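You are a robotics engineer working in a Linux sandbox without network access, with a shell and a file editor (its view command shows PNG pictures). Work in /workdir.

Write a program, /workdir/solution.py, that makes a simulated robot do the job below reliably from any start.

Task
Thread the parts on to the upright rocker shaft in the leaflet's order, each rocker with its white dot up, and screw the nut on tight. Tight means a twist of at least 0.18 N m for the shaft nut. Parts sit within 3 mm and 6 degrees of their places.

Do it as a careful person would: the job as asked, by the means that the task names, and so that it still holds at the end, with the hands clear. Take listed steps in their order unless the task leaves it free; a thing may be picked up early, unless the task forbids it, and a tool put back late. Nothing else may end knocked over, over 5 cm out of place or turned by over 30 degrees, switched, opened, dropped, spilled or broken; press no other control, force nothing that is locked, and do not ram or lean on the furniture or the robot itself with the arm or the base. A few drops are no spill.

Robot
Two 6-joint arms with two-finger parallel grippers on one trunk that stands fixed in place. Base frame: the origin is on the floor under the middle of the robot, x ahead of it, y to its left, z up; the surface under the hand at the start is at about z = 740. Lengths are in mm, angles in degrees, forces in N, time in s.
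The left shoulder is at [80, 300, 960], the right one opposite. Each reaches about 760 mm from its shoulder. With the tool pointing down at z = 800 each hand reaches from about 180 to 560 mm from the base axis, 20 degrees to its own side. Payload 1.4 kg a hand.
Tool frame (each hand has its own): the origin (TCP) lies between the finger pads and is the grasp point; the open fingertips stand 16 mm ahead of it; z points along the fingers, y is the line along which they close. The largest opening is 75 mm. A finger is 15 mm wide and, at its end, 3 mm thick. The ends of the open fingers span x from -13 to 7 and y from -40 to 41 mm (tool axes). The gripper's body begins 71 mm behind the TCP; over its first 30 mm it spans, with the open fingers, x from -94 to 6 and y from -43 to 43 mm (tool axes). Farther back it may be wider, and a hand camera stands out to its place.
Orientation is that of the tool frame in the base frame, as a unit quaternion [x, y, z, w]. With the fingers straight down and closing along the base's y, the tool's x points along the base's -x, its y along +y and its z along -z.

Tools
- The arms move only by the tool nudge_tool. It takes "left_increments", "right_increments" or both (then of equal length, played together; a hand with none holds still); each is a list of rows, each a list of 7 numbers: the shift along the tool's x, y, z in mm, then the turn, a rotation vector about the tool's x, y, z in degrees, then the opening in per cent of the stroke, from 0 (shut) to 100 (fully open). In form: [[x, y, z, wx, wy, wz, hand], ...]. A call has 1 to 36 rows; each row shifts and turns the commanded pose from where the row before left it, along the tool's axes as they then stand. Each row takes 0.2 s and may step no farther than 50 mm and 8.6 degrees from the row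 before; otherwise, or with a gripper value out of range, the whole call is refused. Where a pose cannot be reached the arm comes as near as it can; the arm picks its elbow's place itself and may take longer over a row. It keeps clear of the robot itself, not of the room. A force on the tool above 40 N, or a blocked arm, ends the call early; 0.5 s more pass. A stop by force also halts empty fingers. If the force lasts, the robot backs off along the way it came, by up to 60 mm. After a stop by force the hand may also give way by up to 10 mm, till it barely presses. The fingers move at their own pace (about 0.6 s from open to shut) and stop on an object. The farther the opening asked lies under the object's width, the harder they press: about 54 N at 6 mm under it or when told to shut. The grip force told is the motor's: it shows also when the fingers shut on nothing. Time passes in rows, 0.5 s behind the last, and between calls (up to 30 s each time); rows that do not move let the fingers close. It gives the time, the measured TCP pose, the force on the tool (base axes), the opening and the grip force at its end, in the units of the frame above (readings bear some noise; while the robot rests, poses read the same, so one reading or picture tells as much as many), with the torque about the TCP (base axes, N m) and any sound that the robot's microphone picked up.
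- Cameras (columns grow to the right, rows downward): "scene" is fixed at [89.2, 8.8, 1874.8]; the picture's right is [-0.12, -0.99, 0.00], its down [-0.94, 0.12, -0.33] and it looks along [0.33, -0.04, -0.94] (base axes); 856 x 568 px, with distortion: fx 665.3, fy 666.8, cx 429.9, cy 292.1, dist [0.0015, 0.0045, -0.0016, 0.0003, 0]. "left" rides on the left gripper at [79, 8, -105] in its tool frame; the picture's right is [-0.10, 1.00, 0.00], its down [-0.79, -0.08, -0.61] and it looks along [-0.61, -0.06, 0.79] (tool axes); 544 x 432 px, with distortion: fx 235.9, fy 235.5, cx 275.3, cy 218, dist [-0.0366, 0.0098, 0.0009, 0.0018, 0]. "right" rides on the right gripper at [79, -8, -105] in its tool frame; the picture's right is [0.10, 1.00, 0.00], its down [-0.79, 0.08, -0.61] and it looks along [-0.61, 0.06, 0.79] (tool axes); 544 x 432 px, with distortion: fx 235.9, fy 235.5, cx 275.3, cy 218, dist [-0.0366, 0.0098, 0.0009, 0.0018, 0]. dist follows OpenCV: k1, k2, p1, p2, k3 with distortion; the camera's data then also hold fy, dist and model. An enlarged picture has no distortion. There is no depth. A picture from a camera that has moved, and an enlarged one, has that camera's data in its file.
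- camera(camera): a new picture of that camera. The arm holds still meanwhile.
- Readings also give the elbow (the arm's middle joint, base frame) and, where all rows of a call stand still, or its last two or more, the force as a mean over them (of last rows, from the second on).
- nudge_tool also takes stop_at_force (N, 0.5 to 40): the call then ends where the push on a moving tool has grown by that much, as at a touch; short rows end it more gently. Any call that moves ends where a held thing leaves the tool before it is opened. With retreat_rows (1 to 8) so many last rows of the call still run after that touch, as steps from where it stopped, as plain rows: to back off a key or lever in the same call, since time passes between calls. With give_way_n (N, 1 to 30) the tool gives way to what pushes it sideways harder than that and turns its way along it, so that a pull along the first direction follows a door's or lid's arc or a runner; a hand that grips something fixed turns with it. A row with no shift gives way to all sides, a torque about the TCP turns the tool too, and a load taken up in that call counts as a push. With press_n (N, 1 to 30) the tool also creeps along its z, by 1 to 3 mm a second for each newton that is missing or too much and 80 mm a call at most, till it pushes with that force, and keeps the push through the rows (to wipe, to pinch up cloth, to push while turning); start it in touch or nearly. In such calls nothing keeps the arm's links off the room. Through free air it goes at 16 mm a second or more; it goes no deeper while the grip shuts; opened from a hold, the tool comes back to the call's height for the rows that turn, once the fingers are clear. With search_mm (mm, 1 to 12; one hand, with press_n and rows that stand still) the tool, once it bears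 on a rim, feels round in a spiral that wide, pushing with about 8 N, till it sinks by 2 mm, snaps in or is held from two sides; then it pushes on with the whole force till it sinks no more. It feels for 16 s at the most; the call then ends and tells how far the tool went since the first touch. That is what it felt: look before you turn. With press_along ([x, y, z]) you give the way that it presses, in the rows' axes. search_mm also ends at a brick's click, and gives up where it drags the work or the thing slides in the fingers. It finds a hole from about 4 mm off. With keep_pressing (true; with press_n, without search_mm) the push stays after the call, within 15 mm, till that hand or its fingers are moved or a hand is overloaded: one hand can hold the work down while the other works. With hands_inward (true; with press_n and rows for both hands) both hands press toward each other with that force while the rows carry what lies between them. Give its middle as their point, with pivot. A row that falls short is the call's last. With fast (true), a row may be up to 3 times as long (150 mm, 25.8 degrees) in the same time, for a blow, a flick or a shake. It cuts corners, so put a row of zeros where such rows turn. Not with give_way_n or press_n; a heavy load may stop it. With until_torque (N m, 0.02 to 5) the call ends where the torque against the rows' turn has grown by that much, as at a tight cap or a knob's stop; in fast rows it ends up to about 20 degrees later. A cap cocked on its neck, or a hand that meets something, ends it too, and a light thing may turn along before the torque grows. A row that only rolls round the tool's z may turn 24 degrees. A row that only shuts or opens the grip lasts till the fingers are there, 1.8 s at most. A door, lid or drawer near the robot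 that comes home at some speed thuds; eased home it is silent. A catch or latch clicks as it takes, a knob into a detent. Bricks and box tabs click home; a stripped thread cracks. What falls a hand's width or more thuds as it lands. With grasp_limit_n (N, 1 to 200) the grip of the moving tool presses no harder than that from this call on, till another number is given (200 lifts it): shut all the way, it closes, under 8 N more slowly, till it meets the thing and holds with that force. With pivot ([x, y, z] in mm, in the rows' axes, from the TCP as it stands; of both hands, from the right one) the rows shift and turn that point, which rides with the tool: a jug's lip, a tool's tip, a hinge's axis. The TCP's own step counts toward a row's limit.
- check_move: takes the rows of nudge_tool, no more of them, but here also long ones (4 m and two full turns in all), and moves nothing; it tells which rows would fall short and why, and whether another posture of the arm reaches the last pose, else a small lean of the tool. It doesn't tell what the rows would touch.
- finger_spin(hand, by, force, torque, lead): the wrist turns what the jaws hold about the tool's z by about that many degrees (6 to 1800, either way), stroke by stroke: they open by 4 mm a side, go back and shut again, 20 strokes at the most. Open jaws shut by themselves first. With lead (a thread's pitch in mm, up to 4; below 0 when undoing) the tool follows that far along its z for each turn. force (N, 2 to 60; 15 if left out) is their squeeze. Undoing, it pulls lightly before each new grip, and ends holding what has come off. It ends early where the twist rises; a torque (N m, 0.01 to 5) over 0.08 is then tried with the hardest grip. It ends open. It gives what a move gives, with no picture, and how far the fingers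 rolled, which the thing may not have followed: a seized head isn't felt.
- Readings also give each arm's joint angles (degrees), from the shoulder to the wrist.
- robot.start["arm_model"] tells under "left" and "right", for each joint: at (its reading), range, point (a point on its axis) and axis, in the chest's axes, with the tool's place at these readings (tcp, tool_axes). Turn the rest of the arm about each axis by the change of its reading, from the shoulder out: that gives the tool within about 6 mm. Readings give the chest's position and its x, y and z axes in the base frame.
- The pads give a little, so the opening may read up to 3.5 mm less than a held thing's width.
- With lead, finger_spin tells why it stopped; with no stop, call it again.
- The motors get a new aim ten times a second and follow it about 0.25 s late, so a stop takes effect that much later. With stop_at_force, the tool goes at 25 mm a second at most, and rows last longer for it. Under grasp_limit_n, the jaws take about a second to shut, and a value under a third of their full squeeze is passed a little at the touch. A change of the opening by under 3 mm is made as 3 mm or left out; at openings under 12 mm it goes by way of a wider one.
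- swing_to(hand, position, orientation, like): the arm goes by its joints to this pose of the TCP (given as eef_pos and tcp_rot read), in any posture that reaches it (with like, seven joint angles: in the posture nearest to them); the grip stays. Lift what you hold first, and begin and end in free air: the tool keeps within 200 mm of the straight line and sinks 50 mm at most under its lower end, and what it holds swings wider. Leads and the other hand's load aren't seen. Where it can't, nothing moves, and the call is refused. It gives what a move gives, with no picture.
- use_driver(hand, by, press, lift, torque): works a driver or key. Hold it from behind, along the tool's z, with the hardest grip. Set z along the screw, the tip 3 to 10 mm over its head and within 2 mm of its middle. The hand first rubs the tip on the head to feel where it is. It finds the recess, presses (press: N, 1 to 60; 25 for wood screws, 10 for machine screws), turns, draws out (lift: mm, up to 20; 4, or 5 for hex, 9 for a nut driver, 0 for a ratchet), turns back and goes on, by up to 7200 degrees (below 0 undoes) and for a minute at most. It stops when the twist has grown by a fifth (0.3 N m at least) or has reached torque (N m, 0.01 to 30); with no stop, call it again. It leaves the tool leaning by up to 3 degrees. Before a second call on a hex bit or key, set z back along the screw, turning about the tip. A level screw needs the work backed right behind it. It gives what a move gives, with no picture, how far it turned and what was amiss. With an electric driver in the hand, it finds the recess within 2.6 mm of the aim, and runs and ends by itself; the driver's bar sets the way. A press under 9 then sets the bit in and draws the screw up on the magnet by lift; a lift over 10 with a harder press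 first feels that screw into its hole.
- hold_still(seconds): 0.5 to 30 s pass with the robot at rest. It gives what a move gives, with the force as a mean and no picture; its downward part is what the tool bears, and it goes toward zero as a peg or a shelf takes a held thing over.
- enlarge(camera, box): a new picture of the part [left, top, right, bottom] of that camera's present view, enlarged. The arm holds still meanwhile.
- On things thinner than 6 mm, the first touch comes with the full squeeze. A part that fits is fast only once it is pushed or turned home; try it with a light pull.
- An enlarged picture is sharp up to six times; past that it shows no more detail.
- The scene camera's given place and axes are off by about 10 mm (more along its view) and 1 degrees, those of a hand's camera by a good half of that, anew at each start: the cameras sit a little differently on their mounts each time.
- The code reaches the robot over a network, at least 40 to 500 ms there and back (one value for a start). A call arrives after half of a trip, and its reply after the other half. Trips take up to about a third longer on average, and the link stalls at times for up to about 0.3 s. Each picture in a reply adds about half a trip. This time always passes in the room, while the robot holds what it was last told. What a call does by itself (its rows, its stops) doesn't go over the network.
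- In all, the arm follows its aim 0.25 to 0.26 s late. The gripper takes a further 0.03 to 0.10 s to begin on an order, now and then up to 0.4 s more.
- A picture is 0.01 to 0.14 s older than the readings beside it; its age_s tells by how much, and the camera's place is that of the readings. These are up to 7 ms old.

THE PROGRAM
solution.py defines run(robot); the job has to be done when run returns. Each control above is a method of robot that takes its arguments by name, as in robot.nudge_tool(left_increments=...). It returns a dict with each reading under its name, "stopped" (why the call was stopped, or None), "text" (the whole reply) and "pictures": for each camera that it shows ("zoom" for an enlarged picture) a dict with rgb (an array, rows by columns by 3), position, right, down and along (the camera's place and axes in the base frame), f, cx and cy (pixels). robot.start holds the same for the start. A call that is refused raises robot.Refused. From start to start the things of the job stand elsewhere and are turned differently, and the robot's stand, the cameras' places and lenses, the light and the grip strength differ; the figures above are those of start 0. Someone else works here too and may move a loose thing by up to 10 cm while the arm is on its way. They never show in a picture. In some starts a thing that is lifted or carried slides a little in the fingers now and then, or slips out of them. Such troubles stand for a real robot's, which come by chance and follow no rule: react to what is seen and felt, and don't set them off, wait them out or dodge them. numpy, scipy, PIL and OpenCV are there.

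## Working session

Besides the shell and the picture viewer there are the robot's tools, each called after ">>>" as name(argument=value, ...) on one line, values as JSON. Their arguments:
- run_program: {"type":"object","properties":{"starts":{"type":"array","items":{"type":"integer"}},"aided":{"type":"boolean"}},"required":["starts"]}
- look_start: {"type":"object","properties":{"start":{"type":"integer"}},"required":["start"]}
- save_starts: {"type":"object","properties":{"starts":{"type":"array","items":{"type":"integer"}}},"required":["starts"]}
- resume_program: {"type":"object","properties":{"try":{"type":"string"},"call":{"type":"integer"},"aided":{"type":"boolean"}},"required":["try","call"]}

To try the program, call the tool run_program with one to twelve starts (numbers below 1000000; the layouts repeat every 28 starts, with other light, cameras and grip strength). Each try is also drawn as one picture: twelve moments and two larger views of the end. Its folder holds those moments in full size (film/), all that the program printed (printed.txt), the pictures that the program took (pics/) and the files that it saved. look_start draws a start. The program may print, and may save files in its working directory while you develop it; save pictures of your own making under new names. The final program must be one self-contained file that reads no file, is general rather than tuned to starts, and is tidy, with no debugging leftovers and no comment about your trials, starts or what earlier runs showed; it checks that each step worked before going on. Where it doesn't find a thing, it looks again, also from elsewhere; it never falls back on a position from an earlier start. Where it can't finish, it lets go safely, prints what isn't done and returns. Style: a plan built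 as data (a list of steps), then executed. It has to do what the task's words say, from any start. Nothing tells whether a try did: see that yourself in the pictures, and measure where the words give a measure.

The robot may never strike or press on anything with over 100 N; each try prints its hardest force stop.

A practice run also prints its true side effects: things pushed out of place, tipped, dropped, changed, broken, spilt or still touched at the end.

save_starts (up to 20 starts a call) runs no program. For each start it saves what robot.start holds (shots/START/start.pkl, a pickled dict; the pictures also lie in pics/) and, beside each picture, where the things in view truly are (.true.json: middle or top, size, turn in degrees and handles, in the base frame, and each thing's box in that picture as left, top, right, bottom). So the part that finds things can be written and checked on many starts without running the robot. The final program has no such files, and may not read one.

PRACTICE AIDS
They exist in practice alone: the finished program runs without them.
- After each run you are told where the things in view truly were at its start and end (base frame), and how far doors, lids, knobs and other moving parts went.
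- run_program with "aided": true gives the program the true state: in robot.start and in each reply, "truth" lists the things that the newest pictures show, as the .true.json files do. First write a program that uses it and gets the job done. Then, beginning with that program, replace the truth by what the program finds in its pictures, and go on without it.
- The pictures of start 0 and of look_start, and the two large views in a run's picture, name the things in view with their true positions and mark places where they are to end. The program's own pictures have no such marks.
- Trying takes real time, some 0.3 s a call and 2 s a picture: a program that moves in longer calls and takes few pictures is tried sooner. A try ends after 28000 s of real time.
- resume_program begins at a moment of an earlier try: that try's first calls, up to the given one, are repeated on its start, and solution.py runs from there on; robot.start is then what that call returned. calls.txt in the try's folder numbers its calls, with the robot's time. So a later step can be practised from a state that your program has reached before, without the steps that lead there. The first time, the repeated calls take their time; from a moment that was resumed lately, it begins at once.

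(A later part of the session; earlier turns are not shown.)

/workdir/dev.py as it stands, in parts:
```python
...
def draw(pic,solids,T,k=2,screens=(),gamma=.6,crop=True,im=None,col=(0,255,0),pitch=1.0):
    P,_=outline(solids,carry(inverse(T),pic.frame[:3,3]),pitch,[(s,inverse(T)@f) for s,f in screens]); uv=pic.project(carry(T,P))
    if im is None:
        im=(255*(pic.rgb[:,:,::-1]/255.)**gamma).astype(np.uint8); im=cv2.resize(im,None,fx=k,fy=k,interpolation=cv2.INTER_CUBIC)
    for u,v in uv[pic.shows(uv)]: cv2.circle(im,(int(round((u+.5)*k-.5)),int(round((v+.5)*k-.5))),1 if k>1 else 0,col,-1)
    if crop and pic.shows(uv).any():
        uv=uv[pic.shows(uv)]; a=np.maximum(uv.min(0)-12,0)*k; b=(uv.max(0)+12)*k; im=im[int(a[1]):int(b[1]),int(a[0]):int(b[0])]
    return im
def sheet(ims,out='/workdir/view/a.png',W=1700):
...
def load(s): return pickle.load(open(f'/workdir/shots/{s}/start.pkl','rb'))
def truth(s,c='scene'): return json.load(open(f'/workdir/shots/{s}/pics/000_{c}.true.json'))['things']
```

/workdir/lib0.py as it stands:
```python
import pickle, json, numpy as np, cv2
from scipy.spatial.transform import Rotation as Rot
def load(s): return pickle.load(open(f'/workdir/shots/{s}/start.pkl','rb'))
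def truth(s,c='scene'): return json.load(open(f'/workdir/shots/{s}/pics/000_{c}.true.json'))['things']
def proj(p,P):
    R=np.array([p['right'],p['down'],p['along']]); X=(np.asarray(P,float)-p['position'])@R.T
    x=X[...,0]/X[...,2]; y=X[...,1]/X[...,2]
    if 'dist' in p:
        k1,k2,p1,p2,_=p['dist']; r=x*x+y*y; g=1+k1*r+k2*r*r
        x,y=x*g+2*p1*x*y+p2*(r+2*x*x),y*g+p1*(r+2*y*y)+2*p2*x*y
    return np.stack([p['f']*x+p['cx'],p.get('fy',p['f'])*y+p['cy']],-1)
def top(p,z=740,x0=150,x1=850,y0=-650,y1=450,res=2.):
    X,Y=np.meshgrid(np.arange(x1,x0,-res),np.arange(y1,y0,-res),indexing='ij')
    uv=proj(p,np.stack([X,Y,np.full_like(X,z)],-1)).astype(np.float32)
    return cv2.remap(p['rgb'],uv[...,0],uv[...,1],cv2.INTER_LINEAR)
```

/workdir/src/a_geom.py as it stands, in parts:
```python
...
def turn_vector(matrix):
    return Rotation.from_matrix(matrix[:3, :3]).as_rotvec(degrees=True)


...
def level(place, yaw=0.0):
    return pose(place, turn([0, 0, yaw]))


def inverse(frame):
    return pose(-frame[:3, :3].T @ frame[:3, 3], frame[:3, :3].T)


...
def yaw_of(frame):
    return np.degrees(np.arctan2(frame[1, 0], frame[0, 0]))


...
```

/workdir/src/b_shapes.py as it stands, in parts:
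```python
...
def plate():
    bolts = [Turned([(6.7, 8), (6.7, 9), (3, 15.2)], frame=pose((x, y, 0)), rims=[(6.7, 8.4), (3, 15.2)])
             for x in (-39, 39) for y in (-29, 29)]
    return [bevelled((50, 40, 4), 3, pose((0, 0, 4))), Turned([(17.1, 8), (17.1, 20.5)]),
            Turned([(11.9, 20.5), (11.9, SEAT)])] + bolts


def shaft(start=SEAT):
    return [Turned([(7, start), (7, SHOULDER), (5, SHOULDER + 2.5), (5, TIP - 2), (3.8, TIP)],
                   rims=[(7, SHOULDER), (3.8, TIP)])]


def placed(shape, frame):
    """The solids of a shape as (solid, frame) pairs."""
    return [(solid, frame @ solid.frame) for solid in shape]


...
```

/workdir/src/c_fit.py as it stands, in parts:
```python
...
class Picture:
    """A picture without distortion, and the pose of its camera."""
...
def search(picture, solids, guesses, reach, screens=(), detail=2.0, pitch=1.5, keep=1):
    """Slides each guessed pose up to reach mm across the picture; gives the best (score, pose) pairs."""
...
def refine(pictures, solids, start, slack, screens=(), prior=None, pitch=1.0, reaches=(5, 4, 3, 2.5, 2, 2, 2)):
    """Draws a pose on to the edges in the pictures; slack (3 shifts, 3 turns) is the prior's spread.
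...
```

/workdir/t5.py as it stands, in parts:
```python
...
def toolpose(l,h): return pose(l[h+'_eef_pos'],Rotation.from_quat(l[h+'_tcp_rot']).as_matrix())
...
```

```bash
cd /workdir && cat src/c_fit.py dev.py base0.py kin0.py t5.py
```

```text
# ---------------------------------------------------------------- fitting shapes to pictures

class Picture:
    """A picture without distortion, and the pose of its camera."""

    def __init__(self, shot, frame=None):
        self.rgb = np.ascontiguousarray(shot["rgb"])
        self.f, self.middle = shot["f"], np.array([shot["cx"], shot["cy"]], float)
        if shot.get("dist") is not None:
            given = np.array([[self.f, 0, shot["cx"]], [0, shot.get("fy", self.f), shot["cy"]], [0, 0, 1]])
            square = given.copy()
            square[1, 1] = self.f
            maps = cv2.initUndistortRectifyMap(given, np.array(shot["dist"], float), None, square,
                                               self.rgb.shape[1::-1], cv2.CV_32FC1)
            self.rgb = cv2.remap(self.rgb, *maps, cv2.INTER_CUBIC, borderMode=cv2.BORDER_REPLICATE)
        self.frame = camera_pose(shot) if frame is None else frame
        self.size = np.array(self.rgb.shape[1::-1])
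        self._slopes = {}

    def project(self, points):
        local = carry(inverse(self.frame), points)
        return self.f * local[..., :2] / np.maximum(local[..., 2:], 1.0) + self.middle

    def shows(self, pixels, border=2):
        return ((pixels >= border) & (pixels <= self.size - 1 - border)).all(-1)

    def scale(self, point):
        """Pixels to the millimetre at a point."""
        return self.f / max(carry(inverse(self.frame), point)[2], 20.0)

    def normals(self, points, tangents):
        pixels = self.project(points)
        along = unit(self.project(points + 0.1 * tangents) - pixels)
        return pixels, np.c_[-along[:, 1], along[:, 0]]

    def slopes(self, blur, shrink=1):
        """The colour structure tensor (xx, xy, yy), relative to the local brightness."""
        if (blur, shrink) not in self._slopes:
            image = cv2.GaussianBlur(self.rgb.astype(np.float32), (0, 0), blur * shrink)[::shrink, ::shrink]
            light = cv2.GaussianBlur(image.mean(2), (0, 0), 6)[..., None] + 15
            gx, gy = (cv2.Scharr(image, -1, dx, 1 - dx) / (32 * light) for dx in (1, 0))
            self._slopes[blur, shrink] = np.dstack([(gx * gx).sum(2), (gx * gy).sum(2), (gy * gy).sum(2)])
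        return self._slopes[blur, shrink]

    def grain(self, blur, shrink=1):
        """Edge directions as doubled angles, of length one where an edge is distinct."""
        xx, xy, yy = self.slopes(blur, shrink).transpose(2, 0, 1)
        floor = 3 * np.median(xx + yy) + 0.012 ** 2
        return np.dstack([xx - yy, 2 * xy]) / (xx + yy + floor)[..., None]


def camera_pose(shot):
    axes = np.array([shot["right"], shot["down"], shot["along"]], float).T
    return pose(shot["position"], Rotation.from_matrix(axes).as_matrix())


def sample(image, pixels):
    flat = pixels.reshape(-1, 1, 2).astype(np.float32)
    parts = [cv2.remap(image, flat[i:i + 30000], None, cv2.INTER_LINEAR) for i in range(0, len(flat), 30000)]
    return np.concatenate(parts).reshape(pixels.shape[:-1] + image.shape[2:])


def doubled(normals):
    return np.c_[normals[:, 0] ** 2 - normals[:, 1] ** 2, 2 * normals[:, 0] * normals[:, 1]].astype(np.float32)


def search(picture, solids, guesses, reach, screens=(), detail=2.0, pitch=1.5, keep=1):
    """Slides each guessed pose up to reach mm across the picture; gives the best (score, pose) pairs."""
    eye = picture.frame[:3, 3]
    scale = picture.scale(guesses[0][:3, 3])
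    shrink = max(1, int(round(scale / detail)))
    span = int(np.ceil(reach * scale / shrink))
    field = np.pad(picture.grain(0.8, shrink), ((2 * span + 1,) * 2,) * 2 + ((0, 0),))
    limit = np.array(field.shape[1::-1]) - 2 * span - 1
    results, known = [], {}
    for guess in guesses:
        key = tuple((carry(inverse(guess), eye) / norm(eye - guess[:3, 3]) * 6).round())
        if key not in known:
            known[key] = outline(solids, carry(inverse(guess), eye), pitch,
                                 [(s, inverse(guess) @ f) for s, f in screens])
        points, tangents = known[key]
        pixels, normals = picture.normals(carry(guess, points), tangents @ guess[:3, :3].T)
        corners = np.round(pixels / shrink).astype(int) + span + 1
        usable = ((corners >= 0) & (corners <= limit)).all(1)
        total = np.zeros((2 * span + 1,) * 2, np.float32)
        for (u, v), weight in zip(corners[usable], doubled(normals)[usable]):
            total += field[v:v + 2 * span + 1, u:u + 2 * span + 1] @ weight
        v, u = np.unravel_index(total.argmax(), total.shape)
        shift = np.array([u - span, v - span, 0]) * shrink / picture.scale(guess[:3, 3])
        count = max(picture.shows(pixels).sum(), 0.5 * len(points), 1)
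        results.append((total.max() / count, moved(guess, picture.frame[:3, :3] @ shift)))
    return sorted(results, key=lambda result: -result[0])[:keep]


def nearest_edges(picture, pixels, normals, reach):
    """For each pixel the offset along its normal to the likeliest edge, and how distinct that is."""
    offsets = np.arange(-reach - 0.5, reach + 0.6, 0.5)
    tensor = sample(picture.slopes(0.8), pixels[:, None] + offsets[:, None] * normals[:, None])
    nx, ny = normals[:, :1], normals[:, 1:]
    across = np.maximum(tensor[..., 0] * nx * nx + 2 * tensor[..., 1] * nx * ny + tensor[..., 2] * ny * ny, 0)
    whole = tensor[..., 0] + tensor[..., 2]
    strength = np.sqrt(across)
    distinct = np.clip(2 * across - whole, 0, None) / (whole + 0.03 ** 2)
    peak = (strength[:, 1:-1] >= strength[:, :-2]) & (strength[:, 1:-1] > strength[:, 2:])
    merit = peak * distinct[:, 1:-1] * strength[:, 1:-1] ** 0.3 * np.exp(-(offsets[1:-1] / reach) ** 2 * 1.5)
    best, rows = merit.argmax(1) + 1, np.arange(len(pixels))
    window = np.clip(best[:, None] + np.arange(-2, 3), 0, len(offsets) - 1)
    mass = np.clip(strength[rows[:, None], window] - 0.6 * strength[rows, best, None], 0, None) + 1e-9
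    return (mass * offsets[window]).sum(1) / mass.sum(1), distinct[rows, best] * (merit.max(1) > 0)


def refine(pictures, solids, start, slack, screens=(), prior=None, pitch=1.0, reaches=(5, 4, 3, 2.5, 2, 2, 2)):
    """Draws a pose on to the edges in the pictures; slack (3 shifts, 3 turns) is the prior's spread.
    Gives the pose and the share of the outline that lies on edges."""
    frame, prior = start, start if prior is None else prior
    stiffness = np.diag(1 / np.maximum(np.array(slack, float), 1e-3) ** 2)
    for number, reach in enumerate(reaches):
        if number in (0, 3):
            seen = [outline(solids, carry(inverse(frame), p.frame[:3, 3]), pitch,
                            [(s, inverse(frame) @ f) for s, f in screens]) for p in pictures]
        matrix = stiffness.copy()
        pull = stiffness @ np.r_[prior[:3, 3] - frame[:3, 3], turn_vector(prior @ inverse(frame))]
        hits = count = 0
        for picture, (points, tangents) in zip(pictures, seen):
            points = carry(frame, points)
            pixels, normals = picture.normals(points, tangents @ frame[:3, :3].T)
            inside = picture.shows(pixels, reach + 1)
            if not inside.any():
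                continue
            points, pixels, normals = points[inside], pixels[inside], normals[inside]
            offset, distinct = nearest_edges(picture, pixels, normals, reach)
            local = carry(inverse(picture.frame), points)
            rate = np.c_[normals, -(normals * local[:, :2]).sum(1) / local[:, 2]] * picture.f / local[:, 2:]
            rate = rate @ picture.frame[:3, :3].T
            rate = np.c_[rate, np.radians(np.cross(points - frame[:3, 3], rate))]
            weight = distinct / (1 + (offset / (0.4 * reach)) ** 2) / 2.0 ** 2
            matrix += (rate.T * weight) @ rate
            pull += (rate.T * weight) @ offset
            hits += (np.minimum(2 * distinct, 1) * (np.abs(offset) < 1.3)).sum()
            count += len(offset)
        step = np.linalg.solve(matrix, pull)
        frame = moved(frame, step[:3], step[3:])
    return frame, hits / max(count, 30)

import glob,pickle,json,sys,time
for f in sorted(glob.glob('/workdir/src/[a-y]_*.py')): exec(compile(open(f).read(),f,'exec'))
np.set_printoptions(precision=2,suppress=True,linewidth=200)
def draw(pic,solids,T,k=2,screens=(),gamma=.6,crop=True,im=None,col=(0,255,0),pitch=1.0):
    P,_=outline(solids,carry(inverse(T),pic.frame[:3,3]),pitch,[(s,inverse(T)@f) for s,f in screens]); uv=pic.project(carry(T,P))
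    if im is None:
        im=(255*(pic.rgb[:,:,::-1]/255.)**gamma).astype(np.uint8); im=cv2.resize(im,None,fx=k,fy=k,interpolation=cv2.INTER_CUBIC)
    for u,v in uv[pic.shows(uv)]: cv2.circle(im,(int(round((u+.5)*k-.5)),int(round((v+.5)*k-.5))),1 if k>1 else 0,col,-1)
    if crop and pic.shows(uv).any():
        uv=uv[pic.shows(uv)]; a=np.maximum(uv.min(0)-12,0)*k; b=(uv.max(0)+12)*k; im=im[int(a[1]):int(b[1]),int(a[0]):int(b[0])]
    return im
def sheet(ims,out='/workdir/view/a.png',W=1700):
    rows=[[]]
    for im in ims:
        if sum(i.shape[1] for i in rows[-1])+im.shape[1]>W and rows[-1]: rows.append([])
        rows[-1].append(im[:,:W])
    o=[]
    for r in rows:
        H=max(i.shape[0] for i in r); x=np.hstack([np.pad(i,((0,H-i.shape[0]),(0,0),(0,0))) for i in r]); o.append(np.pad(x,((0,0),(0,W-x.shape[1]),(0,0))))
    cv2.imwrite(out,np.vstack(o))
def load(s): return pickle.load(open(f'/workdir/shots/{s}/start.pkl','rb'))
def truth(s,c='scene'): return json.load(open(f'/workdir/shots/{s}/pics/000_{c}.true.json'))['things']
import numpy as np, pickle
from scipy.spatial.transform import Rotation as Rot
np.set_printoptions(precision=2,suppress=True,linewidth=200)
def Rz(a): return Rot.from_euler('z',a,degrees=True).as_matrix()
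def Ry(a): return Rot.from_euler('y',a,degrees=True).as_matrix()
def tool(psi,th): return Rz(psi)@Ry(-th)@np.diag([-1.,1,-1])
def rv(R): return Rot.from_matrix(R).as_rotvec(degrees=True)
def ex(v): return Rot.from_rotvec(v,degrees=True).as_matrix()
class Arm:
    def __init__(s,robot,h):
        s.robot=robot; s.h=h; s.read(robot.start); s.P=s.p.copy(); s.R=s.r.copy(); s.g=100
    def read(s,r):
        s.last=r; s.p=np.array(r[s.h+'_eef_pos']); s.r=Rot.from_quat(r[s.h+'_tcp_rot']).as_matrix()
        s.f=np.array(r[s.h+'_contact_force']); s.q=np.array(r[s.h+'_joint angles']); s.o=r[s.h+'_opening']
    def rows(s,P,R,step=30,rot=7):
        v=rv(s.R.T@R); n=int(max(1,np.ceil(np.linalg.norm(P-s.P)/step),np.ceil(np.linalg.norm(v)/rot)))
        d=(P-s.P)/n; out=[]
        for i in range(n):
            out.append([*map(float,s.R.T@d),*map(float,v/n),s.g]); s.P=s.P+d; s.R=s.R@ex(v/n)
        return out
    def send(s,rows,**k):
        for i in range(0,len(rows),36):
            r=s.robot.nudge_tool(**{s.h+'_increments':rows[i:i+36]},**k); s.read(r)
            if r['stopped']: print('STOP',r['stopped']); break
        return r
    def go(s,P,R=None,step=30,rot=7,wait=0,**k):
        return s.send(s.rows(np.array(P,float),s.R if R is None else R,step,rot)+[[0]*6+[s.g]]*wait,**k)
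    def grip(s,g,**k):
        s.g=g; return s.send([[0]*6+[g]],**k)
    def say(s,t=''):
        print(t,'t',s.last['time'],'cmd',s.P,'err',s.p-s.P,'rot',rv(s.r@s.R.T),'F',s.f,'o',s.o)
def proj(p,P):
    R=np.array([p['right'],p['down'],p['along']]); X=(np.asarray(P,float)-p['position'])@R.T
    return np.stack([p['f']*X[...,0]/X[...,2]+p['cx'],p['f']*X[...,1]/X[...,2]+p['cy']],-1)
def zoom(robot,P,w):
    u,v=proj(robot.start['pictures']['scene'],P)
    return robot.enlarge(camera='scene',box=[int(max(0,u-w)),int(max(0,v-w*.66)),int(min(856,u+w)),int(min(568,v+w*.66))])['pictures']['zoom']
import numpy as np
from lib0 import *
def Rz(a): return Rot.from_euler('z',a,degrees=True).as_matrix()
def Ry(a): return Rot.from_euler('y',a,degrees=True).as_matrix()
def tool(psi,th): return Rz(psi)@Ry(-th)@np.diag([-1.,1,-1])
def fk(m,q):
    R=np.eye(3); t=np.zeros(3); pts=[]
    for a,p,ax,qq in zip(m['at'],m['point'],m['axis'],q):
        pts.append(R@np.array(p)+t)
        if not any(ax): continue
        r=Rot.from_rotvec(np.array(ax)/np.linalg.norm(ax)*np.radians(qq-a)).as_matrix(); p=np.array(p)
        t=t+R@(p-r@p); R=R@r
    return R@np.array(m['tcp'])+t, R@np.array(m['tool_axes']).T, pts
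def ik(side,p,R):
    # side +1 left; returns j1,j2,j4,j5,j6,j7 margins
    W=p+R@np.array([-43.9,0,-166.2])-np.array([60,300*side,960])
    a1=np.arctan2(W[1],W[0]); e=np.array([np.cos(a1),np.sin(a1),0]); n=np.array([-e[1],e[0],0]); z=R[:,2]
    a=np.cross(z,n); a/=np.linalg.norm(a); up=np.cross(a,n)
    J=W+74*up; r=J@e-20; h=J[2]; d=np.hypot(r,h); L1,L2=264.,252.3
    if d>L1+L2: return None
    el=np.arctan2(h,r); A=el+np.arccos((L1*L1+d*d-L2*L2)/(2*L1*d)); B=el-np.arccos((L2*L2+d*d-L1*L1)/(2*L2*d))
    A,B=np.degrees([A,B]); pit=np.degrees(np.arctan2(a[2],a@e))
    j2=90-A; j4=A-B+13.75; j5=B-pit+76.2
    j6=90+side*np.degrees(np.arcsin(z@n))
    j7=np.degrees(np.arctan2(-R[:,0]@np.cross(-z,a),-R[:,0]@a))*side
    return np.array([-side*np.degrees(a1),j2,j4,j5,j6,j7])
LO=np.array([-148,-88,2,-88,2,-118]);HI=np.array([173,118,175,88,178,118])
if __name__=='__main__':
    d=load(0)
    for side,k in((1,'left'),(-1,'right')):
        m=d['arm_model'][k]
        for q in (m['at'],[20,40,0,70,30,60,50],[-30,60,0,40,10,120,-80]):
            p,R,_=fk(m,q); print(q, ik(side,p+[0,0,960],R).round(1))
    for z in (757,955,995):
        print('z',z,'radial range by tilt (rows) and relative heading (cols)')
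        for th in (0,10,20,30,35,40,45,50,55,60,75,90):
            row=[]
            for de in (0,30,45,60,75,90,110):
                ok=[]
                for r in range(100,800,5):
                    q=ik(1,np.array([60+r,300,z]),tool(de,th))
                    if q is not None and (q>LO+3).all() and (q<HI-3).all() and q[2]>25: ok.append(r)
                row.append(f'{ok[0]}-{ok[-1]}' if ok else '   -   ')
            print(th,*row,sep='\t')
from dev import *
def mount(h):
    y=8 if h=='left' else -8
    c=np.array([79,y,-105.]); al=-unit(c); ri=unit(np.array([-y/79,1,0])); return pose(c,np.array([ri,np.cross(al,ri),al]).T)
def toolpose(l,h): return pose(l[h+'_eef_pos'],Rotation.from_quat(l[h+'_tcp_rot']).as_matrix())
M={}
for h in('left','right'):
    A=[inverse(toolpose(d,h))@camera_pose(d['pictures'][h]) for d in map(load,range(28))]
    M[h]=pose(np.mean([a[:3,3] for a in A],0),Rotation.from_matrix([a[:3,:3] for a in A]).mean().as_matrix())
    if __name__=='__main__': print(h,M[h][:3,3],np.std([a[:3,3] for a in A],0),turn_vector(M[h]@inverse(mount(h))),M[h][:3,:3].round(4).tolist())
class Wire:
    frame=np.eye(4)
    def __init__(s,pts): s.p=np.array(pts,float)
    def edges(s,eye,pitch): return [line_points(a,b,pitch) for a,b in zip(s.p,s.p[1:])]
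    def holds(s,p): return np.zeros(p.shape[:-1],bool)
def fingers(W,o): return placed([Wire((W+[0,o/2,0])*[1,s,1]) for s in(1,-1)],np.eye(4))
if __name__=='__main__':
    o=pickle.load(open('runs/008_start10/kin.pkl','rb')); F=[x for x in o if x[0]=='finger']
    pic=Picture(F[0][2],M['right'])
    obs={'base':[(23,-1,57,340),(23,1,494,366)],'kink':[(75,-1,70,176),(75,1,468,202),(23,-1,190,182),(23,1,358,194)],'out':[(75,-1,121,111),(75,1,423,136),(23,-1,223,118),(23,1,327,127)],
     'in':[(75,-1,130,111),(75,1,413,135),(23,-1,229,119),(23,1,318,128)],'far':[(75,-1,133,143),(75,1,403,170),(23,1,311,160),(23,-1,230,150)],'mid':[(75,-1,124,230),(75,1,403,255),(23,-1,223,236),(23,1,309,245)],'end':[(75,-1,97,392),(75,1,406,412),(23,-1,200,398),(23,1,308,406)],'crease':[(75,-1,22,340),(75,1,523,364),(23,-1,185,347),(23,1,369,357)]}
    def f(x):
        T=moved(np.eye(4),x[:3],x[3:6]); W=x[6:].reshape(-1,3); r=[]
        for w,(k,L) in zip(W,obs.items()):
            for op,s,u,v in L: r+=list(pic.project(carry(T,(w+[0,op/2,0])*[1,s,1]))-[u,v])
        return np.r_[r,x[[0,2]]*10,x[3:6]/.5,(W[0,0]-5)]
    r=least_squares(f,np.r_[np.zeros(6),np.tile([0,3,0],len(obs))]); print(r.x[:6],np.abs(r.fun).max())
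    for k,w in zip(obs,r.x[6:].reshape(-1,3)): print(k,w)
    W=r.x[6:].reshape(-1,3)[:7]; pickle.dump(W,open('W.pkl','wb'))
```

```bash
cd /workdir && cat t7.py t8.py t6.py && python3 -c "
from dev import *
for t in truth(2): print(t)
d=load(2); print([k for k in d.keys()]); print(d['arm_model']['right'])
"
```

```text
from t5 import *
W=np.array([[5.6, 25.7, -56], [5.2, 7.6, -11.7], [5.2, 2.6, 16], [4.5, 0.1, 15.5], [-5.7, 0.0, 15.6], [-18.6, 0.1, 1.3], [-48.6, 2.1, -32.1]])
SH={'exhaust rocker':(rocker(36),(3.5,0)),'inlet rocker':(rocker(32),(1.5,0)),'shaft pedestal':(pedestal(),(0,-9)),'end collar':(collar(),(0,0)),'shaft nut':(nut(),(0,0)),'spacer spring':(spring(),(0,0))}
def tpose(t): return level([*t['centre'][:2],740],t['yaw'])@pose(-np.r_[SH[t['name']][1],0])
if __name__=='__main__':
  res={}
  for s in (2,10,20):
    o=pickle.load(open(f'runs/008_start{s}/kin.pkl','rb')); _,S0,z,c=o[-1]
    parts=[x for t in c['truth'] if t['name'] in SH for x in placed(SH[t['name']][0],tpose(t))]
    # calibrate the scene camera, then find the plate
    pic=Picture(c['pictures']['scene']); pz=Picture(z); O=pose(S0); rel=[(a,inverse(O)@f) for a,f in parts]
    (sc,T),=search(pic,rel,[moved(O,[0,0,d],[0,0,a]) for a in(-1,0,1) for d in (-15,0,15)],45); T,q=refine([pic],rel,T,[30,30,20,1,1,1],reaches=(3,2,2,2),pitch=2); T,q=refine([pic,pz],rel,T,[30,30,20,1,1,1],pitch=2)
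    pz.frame=O@inverse(T)@pz.frame; PS=placed(plate(),np.eye(4)); (sc,P),=search(pz,PS,[level(S0,-90)],40); P,q2=refine([pz],PS,P,[9,9,.01,.01,.01,1]); print(s,q,q2,P[:3,3],yaw_of(P))
    rel+=placed(plate()+shaft(),inverse(O)@P)
    for h in('right','left'):
        x=[x for x in o if x[0]=='finger' and x[1]==h][0]; pic=Picture(x[2],M[h]); F=fingers(W,x[3][h+'_opening'])
        (sc,T),=search(pic,F,[pose(M[h][:3,2]*d) for d in range(-16,17,2)],16); T,q=refine([pic],F,T,[6,6,6,.4,.4,.4],prior=np.eye(4)); mt=inverse(T)@M[h]
        ms=[]
        for x in o:
            if x[0]!='kin' or x[1]!=h: continue
            R=toolpose(x[3],h); pic=Picture(x[2]); ms.append(np.r_[(inverse(R)@pic.frame)[:3,3],turn_vector(inverse(R)@pic.frame@inverse(M[h]))]); pic.frame=R@mt
            tcp=pose(R[:3,3]); r2=[(a,inverse(tcp)@O@f) for a,f in rel]
            G=[moved(tcp,[0,0,0],[a,b,c_]) for a in(-3,0,3) for b in(-3,0,3) for c_ in(-2,0,2)]
            best=None
            for sc,T in search(pic,r2,G,25,pitch=3,keep=3):
                T,q=refine([pic],r2,T,[15,15,15,4,4,4],reaches=(6,5,4,3,3,2,2,2),pitch=2)
                if best is None or q>best[0]: best=(q,T)
            q,T=best; true=tcp@inverse(T)@R
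            res.setdefault((s,h),[]).append((x[3][h+'_joint angles'],R,true,q,x[3][h+'_contact_force']))
        print(' mount',np.mean(ms,0),np.std(ms,0))
        if s==2:
          for j,R,true,q,f in res[s,h]: print('  ',np.round(j),round(q,2),'dp',true[:3,3]-R[:3,3],'dr',turn_vector(true@inverse(R)))
  pickle.dump(res,open('kinres.pkl','wb'))
from dev import *
import kin0
res=pickle.load(open('kinres.pkl','rb'))
def jac(m,q):
    R=np.eye(3); t=np.zeros(3); A=[];P=[]
    for a,p,ax,qq in zip(m['at'],m['point'],m['axis'],q):
        if not any(ax): continue
        p=np.array(p); ax=unit(np.array(ax)); A.append(R@ax); P.append(R@p+t); r=turn(ax*(qq-a)); t=t+R@(p-r@p); R=R@r
    tcp=R@np.array(m['tcp'])+t; A=np.array(A);P=np.array(P)
    return np.vstack([np.radians(np.cross(A,tcp-P)).T,A.T]),A,P,tcp
for (s,h),L in res.items():
    m=load(s)['arm_model'][h]; L=[x for x in L if x[3]>.55]; out=[]
    for mode in ('world','joints','joints+tool','joints+tool+sag'):
        AA=[];b=[]
        for j,R,true,q,f in L:
            J,A,P,tcp=jac(m,j); Rt=R[:3,:3]; X=np.block([[Rt,0*Rt],[0*Rt,Rt]])
            com=[(P[1]+P[2])/2,(P[2]+P[3])/2,P[4],tcp-Rt@[44,0,90]]; ms=[1.4,1.0,.7,.9]
            tau=np.array([0]+[sum(mm*np.cross(c-P[i],[0,0,-9.8e-3])@A[i] for c,mm in list(zip(com,ms))[min(i-1,3):]) for i in range(1,6)])
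            AA.append({'world':np.eye(6),'joints':J,'joints+tool':np.c_[J,X],'joints+tool+sag':np.c_[J,X,(J*tau)[:,1:5]*.3]}[mode]); b.append(np.r_[true[:3,3]-R[:3,3],turn_vector(true@inverse(R))])
        AA=np.vstack(AA);b=np.concatenate(b); w=np.tile([1,1,1,4,4,4],len(L))
        r=least_squares(lambda x:np.r_[(AA@x-b)*w,x/3],np.zeros(AA.shape[1]),loss='soft_l1'); e=(AA@r.x-b).reshape(-1,6)
        print(s,h,len(L),mode,np.median(np.abs(e),0)*1.48,r.x.round(1) if mode!='world' else '')
from t5 import *
W=pickle.load(open('W.pkl','rb')); data=[]
for s in (2,10,20):
    o=pickle.load(open(f'runs/008_start{s}/kin.pkl','rb'))
    for h in('right','left'):
        F=[x for x in o if x[0]=='finger' and x[1]==h][:3]; pics=[(Picture(x[2],M[h]),x[3][h+'_opening']) for x in F]
        way=M[h][:3,2]; (sc,T),=search(pics[0][0],fingers(W,pics[0][1]),[pose(way*d) for d in range(-12,13,2)],14)
        T,q=refine([pics[0][0]],fingers(W,pics[0][1]),T,[6,6,6,.6,.6,.6],prior=np.eye(4)); data.append([pics,T]); print(s,h,[p[1] for p in pics],sc,q,T[:3,3],turn_vector(T))
def pts(W,op):
    t=(np.arange(12)[:,None,None]+.5)/12; P=(W[:-1]+t*(W[1:]-W[:-1])); D=np.broadcast_to(unit(W[1:]-W[:-1]),P.shape); P=P.reshape(-1,3)+[0,op/2,0]; D=D.reshape(-1,3)
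    return np.r_[P,P*[1,-1,1]],np.r_[D,D*[1,-1,1]]
W0=W.copy()
for reach in (5,4,3,2,2):
    L=[]
    for i,(pics,T) in enumerate(data):
        for pic,op in pics:
            P,D=pts(W,op); uv,n=pic.normals(carry(T,P),D@T[:3,:3].T); off,d=nearest_edges(pic,uv,n,reach); L.append((i,pic,op,uv+off[:,None]*n,n,d*pic.shows(uv,5)))
    def f(x):
        Wn=x[:21].reshape(7,3); X=x[21:57].reshape(6,6); r=[]; Ts=[pose(v[:3],turn(v[3:])) for v in X]
        for i,pic,op,uv,n,d in L: r.append(((pic.project(carry(Ts[i],pts(Wn,op)[0]))-uv)*n).sum(1)*d)
        return np.r_[np.concatenate(r),(Wn-W0).ravel()*.3,X[:,:3].ravel()/6,X[:,3:].ravel()/.4]
    r=least_squares(f,np.r_[W.ravel(),np.concatenate([np.r_[T[:3,3],turn_vector(T)] for _,T in data])],loss='soft_l1',f_scale=.5,max_nfev=15)
    W=r.x[:21].reshape(7,3)
    for d,v in zip(data,r.x[21:57].reshape(6,6)): d[1]=pose(v[:3],turn(v[3:]))
print(W,r.x[21:].reshape(6,6),np.median(np.abs(r.fun)),np.percentile(np.abs(r.fun),90))
A=[]
for s in range(28):
    d=load(s); pic=Picture(d['pictures']['right'],M['right']); S=fingers(W,d['right_opening'])
    (sc,T),=search(pic,S,[pose(M['right'][:3,2]*k) for k in range(-12,13,2)],14); T,q=refine([pic],S,T,[6,6,6,.6,.6,.6],prior=np.eye(4),reaches=(3,2,2,2,2)); A.append(np.r_[T[:3,3],turn_vector(T),sc,q])
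    pic=Picture(d['pictures']['left'],M['left']); S=fingers(W,d['left_opening'])
    (sc,T),=search(pic,S,[pose(M['left'][:3,2]*k) for k in range(-12,13,2)],14); T,q=refine([pic],S,T,[6,6,6,.6,.6,.6],prior=np.eye(4),reaches=(3,2,2,2,2)); A.append(np.r_[T[:3,3],turn_vector(T),sc,q])
A=np.array(A); A=A[A[:,6]>.6]; print(len(A),A.mean(0),A.std(0),np.abs(A).max(0))
m=A.mean(0); print(carry(pose(m[:3]*[1,0,1],turn([0,m[4],0])),W).round(1).tolist())
{'name': 'inlet rocker', 'centre': [512.0, 92.0, 747.0], 'size': [71.0, 27.0, 14.0], 'yaw': 135.0, 'tilt': 0, 'foot_top_z': [740.0, 754.0], 'box': [414, 222, 460, 241]}
{'name': 'shaft pedestal', 'centre': [320.0, 188.0, 749.0], 'size': [48.0, 46.0, 18.0], 'yaw': -82.0, 'tilt': 0, 'foot_top_z': [740.0, 758.0], 'box': [285, 277, 321, 315]}
{'name': 'exhaust rocker', 'centre': [274.0, -207.0, 747.0], 'size': [75.0, 27.0, 14.0], 'yaw': 136.0, 'tilt': 0, 'foot_top_z': [740.0, 754.0], 'box': [483, 469, 538, 492]}
{'name': 'spacer spring', 'centre': [309.0, 36.0, 750.0], 'size': [22.0, 22.0, 20.0], 'yaw': -92.0, 'tilt': 0, 'foot_top_z': [740.0, 760.0], 'box': [376, 350, 392, 368]}
{'name': 'inlet rocker', 'centre': [639.0, 214.0, 747.0], 'size': [71.0, 27.0, 14.0], 'yaw': -34.0, 'tilt': 0, 'foot_top_z': [740.0, 754.0], 'box': [401, 122, 444, 145]}
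{'name': 'shaft pedestal', 'centre': [296.0, -109.0, 749.0], 'size': [48.0, 46.0, 18.0], 'yaw': 145.0, 'tilt': 0, 'foot_top_z': [740.0, 758.0], 'box': [440, 405, 474, 443]}
{'name': 'exhaust rocker', 'centre': [454.0, -214.0, 747.0], 'size': [75.0, 27.0, 14.0], 'yaw': -167.0, 'tilt': 0, 'foot_top_z': [740.0, 754.0], 'box': [573, 356, 604, 406]}
{'name': 'spacer spring', 'centre': [291.0, 265.0, 750.0], 'size': [22.0, 22.0, 20.0], 'yaw': -9.0, 'tilt': 0, 'foot_top_z': [740.0, 760.0], 'box': [246, 269, 263, 287]}
{'name': 'inlet rocker', 'centre': [500.0, -68.0, 747.0], 'size': [71.0, 27.0, 14.0], 'yaw': 6.0, 'tilt': 0, 'foot_top_z': [740.0, 754.0], 'box': [502, 277, 534, 321]}
{'name': 'shaft pedestal', 'centre': [429.0, 177.0, 749.0], 'size': [48.0, 46.0, 18.0], 'yaw': 31.0, 'tilt': 0, 'foot_top_z': [740.0, 758.0], 'box': [343, 227, 376, 260]}
{'name': 'exhaust rocker', 'centre': [534.0, -235.0, 747.0], 'size': [75.0, 27.0, 14.0], 'yaw': -89.0, 'tilt': 0, 'foot_top_z': [740.0, 754.0], 'box': [605, 325, 637, 354]}
{'name': 'end collar', 'centre': [500.0, -15.0, 744.0], 'size': [26.0, 26.0, 8.0], 'yaw': -62.0, 'tilt': 0, 'foot_top_z': [740.0, 748.0], 'box': [481, 270, 499, 288]}
{'name': 'shaft nut', 'centre': [579.0, 0.0, 747.0], 'size': [28.0, 28.0, 14.0], 'yaw': -127.0, 'tilt': 0, 'foot_top_z': [740.0, 754.0], 'box': [503, 223, 522, 243]}
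{'name': 'new nozzle', 'centre': [435.0, -330.0, 767.0], 'size': [24.0, 24.0, 54.0], 'yaw': 90.0, 'tilt': 0, 'foot_top_z': [740.0, 794.0], 'box': [640, 431, 652, 448]}
{'name': 'new spacer', 'centre': [345.0, -330.0, 746.0], 'size': [24.0, 24.0, 12.0], 'yaw': 90.0, 'tilt': 0, 'foot_top_z': [740.0, 752.0]}
{'name': 'rusty spacer', 'centre': [535.0, -330.0, 746.0], 'size': [24.0, 24.0, 12.0], 'yaw': 90.0, 'tilt': 0, 'foot_top_z': [740.0, 752.0]}
['stopped', 'text', 'time', 'left_eef_pos', 'left_tcp_rot', 'left_contact_force', 'left_torque', 'left_opening', 'left_gripper_force', 'left_joint angles', 'left_elbow', 'right_eef_pos', 'right_tcp_rot', 'right_contact_force', 'right_torque', 'right_opening', 'right_gripper_force', 'right_joint angles', 'right_elbow', 'chest position', 'chest axes', 'pictures', 'arm_model']
{'at': [0.25, 26.62, 0.0, 93.39, 60.0, 90.35, -0.21], 'range': [[-148.0, 173.0], [-88.0, 118.0], [0.0, 0.0], [2.0, 175.0], [-88.0, 88.0], [2.0, 178.0], [-118.0, 118.0]], 'point': [[60.0, -300.0, -40.9], [80.0, -299.9, 0.0], [80.0, -299.9, 0.0], [198.3, -299.4, 236.0], [440.4, -298.3, 165.5], [479.9, -298.2, 91.5], [440.4, -298.6, 56.2]], 'axis': [[0.0, 0.0, 1.0], [-0.0043, 1.0, 0.0], [0.0, 0.0, 0.0], [-0.0043, 1.0, 0.0], [-0.0043, 1.0, 0.0], [-1.0, -0.0043, 0.0001], [0.0, -0.0061, -1.0]], 'slides': [False, False, False, False, False, False, False], 'tcp': [396.4, -299.7, -74.8], 'tool_axes': [[-1.0, -0.0081, 0.0001], [-0.0081, 1.0, -0.0061], [0.0, -0.0061, -1.0]]}
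```

View /workdir/start0/pics/000_scene.png

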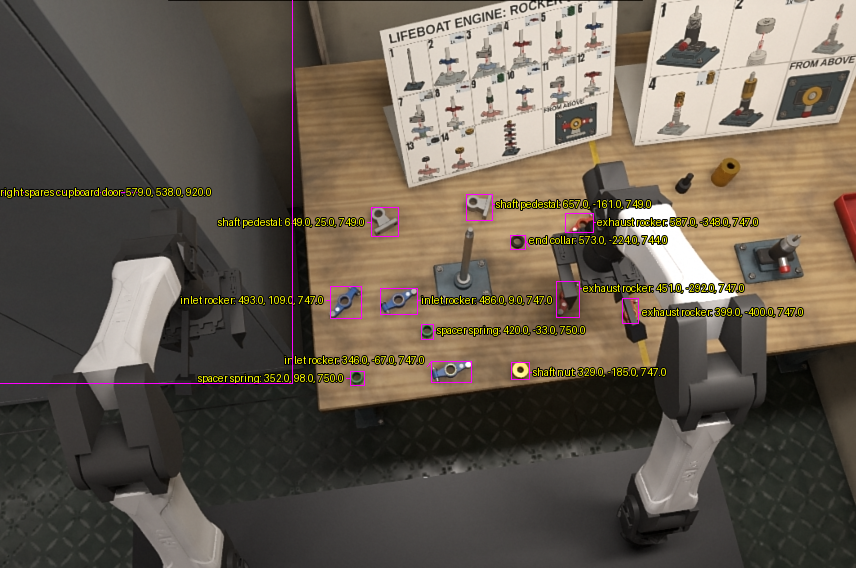

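```bash
cd /workdir && python3 t8.py; cat exp.py; python3 -c "
from dev import *
res=pickle.load(open('kinres.pkl','rb'))
for j,R,true,q,f in res[10,'right']: print(np.round(j),round(q,2),true[:3,3]-R[:3,3],turn_vector(true@inverse(R)))
for s in range(28):
    d=load(s); print(s,d['chest position'],np.array(d['chest axes'])[0],d['right_eef_pos'],d['arm_model']['right']['point'][0],[t['centre'] for t in truth(s) if t['name']=='new spacer'])
"
```

```text
2 right 8 world [1.06 2.06 1.23 0.42 0.27 0.33] 
2 right 8 joints [1.24 3.38 2.1  0.47 0.39 0.21] [ 2.  -2.4  2.3 -2.7  3.1  1.8]
2 right 8 joints+tool [1.01 2.24 1.76 0.15 0.08 0.13] [ 1.2 -1.4  1.3 -2.5  1.8  1.4  3.5  2.6 -2.4  1.1 -0.2 -0.3]
2 right 8 joints+tool+sag [0.92 2.37 1.28 0.19 0.1  0.13] [ 1.2 -1.9  1.6 -2.5  1.8  1.3  3.1  2.5 -1.8  1.1 -0.2 -0.3  0.3 -0.2  0.6  1. ]
2 left 12 world [1.31 1.13 0.91 0.34 0.2  0.22] 
2 left 12 joints [2.64 1.04 0.95 0.21 0.27 0.17] [ 0.5 -1.6  1.1 -0.9  0.3  2.6]
2 left 12 joints+tool [1.02 0.71 0.8  0.23 0.08 0.14] [ 0.4 -0.9  0.5 -0.9 -0.   1.5  3.  -0.5 -1.6 -0.4 -0.1 -1. ]
2 left 12 joints+tool+sag [1.   0.71 0.92 0.21 0.07 0.14] [ 0.4 -1.2  0.7 -0.9 -0.1  1.5  3.2 -0.5 -1.3 -0.5 -0.1 -1.   0.2 -0.1  0.2 -0.5]
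def hz(robot,cam,box): return robot.enlarge(camera=cam,box=box)['pictures']['zoom']
def campic(arm,h):
    y=8 if h=='left' else -8
    c=np.array([79,y,-105.]); al=-c/np.linalg.norm(c); ri=np.array([-y/79,1,0]); ri/=np.linalg.norm(ri); dn=np.cross(al,ri)
    return dict(position=arm.p+arm.r@c,right=arm.r@ri,down=arm.r@dn,along=arm.r@al,f=235.9,cx=275.3,cy=218)
def hzoom(robot,arm,P,w):
    u,v=proj(campic(arm,arm.h),P); u=np.clip(u,w,544-w); v=np.clip(v,w*.8,432-w*.8)
    return hz(robot,arm.h,[int(u-w),int(v-w*.8),int(u+w),int(v+w*.8)])

def run(robot):
    out=[]; rng=np.random.default_rng(0)
    T=robot.start['truth']; sp=[t for t in T if t['name']=='new spacer'][0]['centre']; S=np.array([sp[0]+60,sp[1]+370,740])
    a=Arm(robot,'right'); b=Arm(robot,'left')
    for arm,sg,other in ((a,-1,b),(b,1,a)):
        base=np.array([60,300*sg,0]); d=S-base; az=np.degrees(np.arctan2(d[1],d[0])); e=np.array([np.cos(np.radians(az)),np.sin(np.radians(az)),0])
        arm.go([330,300*sg,900],tool(az,15))
        arm.go(S-e*190+[0,0,130],tool(az,0))
        for g in (100,60,30,0):
            arm.grip(g); arm.go(arm.P); out.append(('finger',arm.h,hz(robot,arm.h,[160,150,390,330]),arm.last))
        arm.grip(100)
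        for k in range(16):
            hi=k>=8
            da=rng.uniform(-45,45); dh=rng.uniform(-35,35); th=rng.uniform(20,40) if hi else rng.uniform(5,35)
            aa=np.radians(az+da); r=rng.uniform(150,200)
            P=S-r*np.array([np.cos(aa),np.sin(aa),0])+[0,0,rng.uniform(190,250) if hi else rng.uniform(70,130)]
            arm.go(P,tool(az+da*.7+dh,th))
            out.append(('kin',arm.h,robot.camera(camera=arm.h)['pictures'][arm.h],arm.last))
        arm.go([300,400*sg,930],tool(20*sg,10))
    out.append(('scene',S,zoom(robot,S+[0,0,60],120),robot.camera(camera='scene')))
    pickle.dump(out,open('kin.pkl','wb'))
[ 39.  23.   0. 104.  47.  90.   2.] 0.24 [ 8.24 -8.68 -0.85] [ 0.43  3.23 -1.65]
[ 23.  16.   0. 114.  34.  68. -52.] 0.31 [ 5.92 -1.42 -5.86] [-0.12  4.14 -2.05]
[ 33.  10.   0. 127.  13.  92.   3.] 0.27 [ 1.59 -6.53  4.75] [-0.34  3.57 -2.25]
[ 59.  16.   0. 121.  22.  93.   8.] 0.24 [  6.47  -7.02 -10.89] [ 2.94 -0.3  -2.27]
[ 69.  24.   0. 105.  46. 114.  79.] 0.31 [ -6.8  -14.59  -4.58] [ 3.06 -3.3   0.3 ]
[ 46.  -2.   0. 142.   7.  76. -21.] 0.28 [  5.93  -9.68 -17.64] [ 2.51 -3.09  0.31]
[ 35.  16.   0. 118.  37.  87. -14.] 0.26 [ 1.28 -8.74 -7.83] [ 2.62 -0.56 -2.46]
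[ 60.   2.   0. 142.   8. 104.  24.] 0.24 [ 5.5  -8.09 -1.98] [ 2.72  3.33 -1.75]
[ 43.  -8.   0. 122.  35.  93.   5.] 0.36 [-5.28  0.8   4.09] [-1.5   2.15 -3.73]
[ 28.   2.   0. 106.  41.  78. -18.] 0.42 [0.44 1.41 6.03] [-1.14  4.24 -3.42]
[ 31.  -4.   0. 120.  27.  82. -11.] 0.36 [ 4.09 -2.57  1.61] [-0.34  4.52 -2.61]
[ 65.   2.   0. 116.  34. 115.  40.] 0.27 [  3.17  -7.45 -14.16] [ 3.39 -1.67 -1.94]
[ 52.  -0.   0. 113.  49. 102.  33.] 0.26 [ 3.92 -9.76 -0.22] [ 0.24  2.6  -1.69]
[ 37. -11.   0. 131.  22.  92.   2.] 0.37 [ 2.27 -2.21  2.92] [ 0.05  3.79 -2.75]
[ 30.  -7.   0. 116.  51.  68. -48.] 0.27 [  6.46  -4.8  -16.04] [ 0.6   2.51 -1.12]
[ 49. -22.   0. 134.  29.  91.   1.] 0.28 [ 0.64 -5.53 -2.13] [-0.18  2.21 -1.69]
0 [-0.0, 0.2, 959.9] [1. 0. 0.] [396.7, -299.1, 883.9] [60.0, -300.0, -40.9] [[445.0, -480.0, 746.0]]
1 [0.2, 0.1, 960.1] [1. 0. 0.] [398.5, -301.6, 884.7] [60.0, -300.0, -40.9] [[395.0, -430.0, 746.0]]
2 [-0.0, -0.1, 959.9] [1. 0. 0.] [396.4, -299.8, 885.4] [60.0, -300.0, -40.9] [[345.0, -330.0, 746.0]]
3 [-0.0, -0.2, 960.0] [1. 0. 0.] [395.9, -302.5, 884.3] [60.0, -300.0, -40.9] [[345.0, -230.0, 746.0]]
4 [-0.1, 0.0, 960.0] [1. 0. 0.] [397.6, -301.2, 884.4] [60.0, -300.0, -40.9] [[345.0, -280.0, 746.0]]
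5 [0.2, 0.1, 960.0] [1. 0. 0.] [397.0, -302.9, 884.3] [60.0, -300.0, -40.9] [[495.0, -330.0, 746.0]]
6 [0.1, 0.2, 960.1] [1. 0. 0.] [396.6, -299.4, 884.5] [60.0, -300.0, -40.9] [[345.0, -330.0, 746.0]]
7 [0.1, 0.1, 960.0] [1. 0. 0.] [397.1, -302.8, 884.1] [60.0, -300.0, -40.9] [[395.0, -480.0, 746.0]]
8 [0.0, 0.2, 960.1] [1. 0. 0.] [395.7, -300.4, 884.0] [60.0, -300.0, -40.9] [[345.0, -280.0, 746.0]]
9 [0.1, -0.0, 959.9] [1. 0. 0.] [396.1, -300.3, 884.5] [60.0, -300.0, -40.9] [[345.0, -480.0, 746.0]]
10 [-0.1, 0.1, 959.8] [1. 0. 0.] [397.9, -300.3, 884.5] [60.0, -300.0, -40.9] [[345.0, -330.0, 746.0]]
11 [-0.0, -0.0, 960.1] [1. 0. 0.] [396.5, -299.5, 884.0] [60.0, -300.0, -40.9] [[345.0, -480.0, 746.0]]
12 [0.1, 0.1, 959.9] [1. 0. 0.] [398.3, -300.6, 884.2] [60.0, -300.0, -40.9] [[345.0, -430.0, 746.0]]
13 [-0.0, 0.0, 960.0] [1. 0. 0.] [397.5, -300.0, 885.4] [60.0, -300.0, -40.9] [[345.0, -280.0, 746.0]]
14 [-0.2, 0.1, 960.2] [1. 0. 0.] [396.2, -301.4, 884.0] [60.0, -300.0, -40.9] [[395.0, -380.0, 746.0]]
15 [0.1, -0.0, 960.3] [1. 0. 0.] [397.2, -302.1, 884.6] [60.0, -300.0, -40.9] [[395.0, -480.0, 746.0]]
16 [0.1, -0.0, 960.0] [1. 0. 0.] [397.4, -298.2, 884.7] [60.0, -300.0, -40.9] [[345.0, -330.0, 746.0]]
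17 [-0.0, 0.1, 959.9] [1. 0. 0.] [397.7, -301.8, 884.6] [60.0, -300.0, -40.9] [[395.0, -480.0, 746.0]]
18 [0.0, -0.0, 960.0] [1. 0. 0.] [398.0, -302.2, 884.3] [60.0, -300.0, -40.9] [[345.0, -330.0, 746.0]]
19 [-0.0, 0.2, 960.2] [1. 0. 0.] [398.1, -301.0, 884.2] [60.0, -300.0, -40.9] [[345.0, -330.0, 746.0]]
20 [-0.1, 0.2, 960.0] [1. 0. 0.] [393.0, -299.4, 884.3] [60.0, -300.0, -40.9] [[345.0, -330.0, 746.0]]
21 [0.1, -0.1, 960.1] [1. 0. 0.] [397.6, -302.9, 884.4] [60.0, -300.0, -40.9] [[345.0, -330.0, 746.0]]
22 [0.1, -0.1, 960.0] [1. 0. 0.] [397.5, -298.3, 884.8] [60.0, -300.0, -40.9] [[345.0, -330.0, 746.0]]
23 [-0.2, 0.0, 960.0] [1. 0. 0.] [186.7, -624.8, 871.2] [60.0, -300.0, -40.9] []
24 [-0.1, 0.0, 960.1] [1. 0. 0.] [397.3, -297.4, 884.1] [60.0, -300.0, -40.9] [[345.0, -280.0, 746.0]]
25 [0.1, 0.1, 960.0] [1. 0. 0.] [397.2, -300.8, 884.5] [60.0, -300.0, -40.9] [[345.0, -480.0, 746.0]]
26 [0.2, -0.1, 960.0] [1. 0. 0.] [397.5, -300.8, 884.5] [60.0, -300.0, -40.9] [[345.0, -280.0, 746.0]]
27 [-0.1, 0.1, 959.9] [1. 0. 0.] [397.6, -300.1, 885.3] [60.0, -300.0, -40.9] [[345.0, -330.0, 746.0]]Traceback (most recent call last):
  File "/workdir/t8.py", line 20, in <module>
    AA=np.vstack(AA);b=np.concatenate(b); w=np.tile([1,1,1,4,4,4],len(L))
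    return _nx.concatenate(arrs, 0, dtype=dtype, casting=casting)
           ~~~~~~~~~~~~~~~^^^^^^^^^^^^^^^^^^^^^^^^^^^^^^^^^^^^^^^
ValueError: need at least one array to concatenate
```

```bash
cd /workdir && cat > t9.py <<'E'
from t7 import *
ims=[]
for s in (10,20):
    o=pickle.load(open(f'runs/008_start{s}/kin.pkl','rb')); _,S0,z,c=o[-1]
    pz=Picture(z); PS=placed(plate(),np.eye(4)); t=time.time(); (sc,P),=search(pz,PS,[level(S0,-90)],40); P,q2=refine([pz],PS,P,[9,9,.01,.01,.01,1]); print(s,sc,q2,P[:3,3],yaw_of(P),time.time()-t)
    ims.append(draw(pz,placed(plate()+shaft(),np.eye(4)),P,k=1,crop=False))
    K=[x for x in o if x[0]=='kin' and x[1]=='right']
    for x in (K[0],K[8]):
        pic=Picture(x[2]); print(x[2]['f'],inverse(toolpose(x[3],'right'))@pic.frame)
        ims.append(draw(pic,placed(plate()+shaft(),np.eye(4)),P,k=1,crop=False))
sheet(ims,W=2000)
E
python3 t9.py
```

```text
10 0.8259298781718104 0.8461035212837663 [384.68  36.17 736.45] -89.57843254003645 0.11918091773986816
235.9 [[   0.1    -0.79   -0.61   79.75]
 [   1.      0.07    0.06   -9.98]
 [  -0.     -0.61    0.79 -105.08]
 [   0.      0.      0.      1.  ]]
235.9 [[   0.1    -0.79   -0.61   79.13]
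 [   1.      0.08    0.06   -9.81]
 [   0.     -0.61    0.79 -105.38]
 [   0.      0.      0.      1.  ]]
20 0.7054510825921682 0.574165662570277 [422.26  49.09 742.87] -90.03966375309966 0.11108875274658203
235.9 [[   0.09   -0.78   -0.61   79.21]
 [   1.      0.07    0.06   -9.39]
 [   0.     -0.62    0.79 -104.48]
 [   0.      0.      0.      1.  ]]
235.9 [[   0.1    -0.79   -0.61   79.78]
 [   1.      0.08    0.06   -9.57]
 [  -0.     -0.61    0.79 -105.28]
 [   0.      0.      0.      1.  ]]
```

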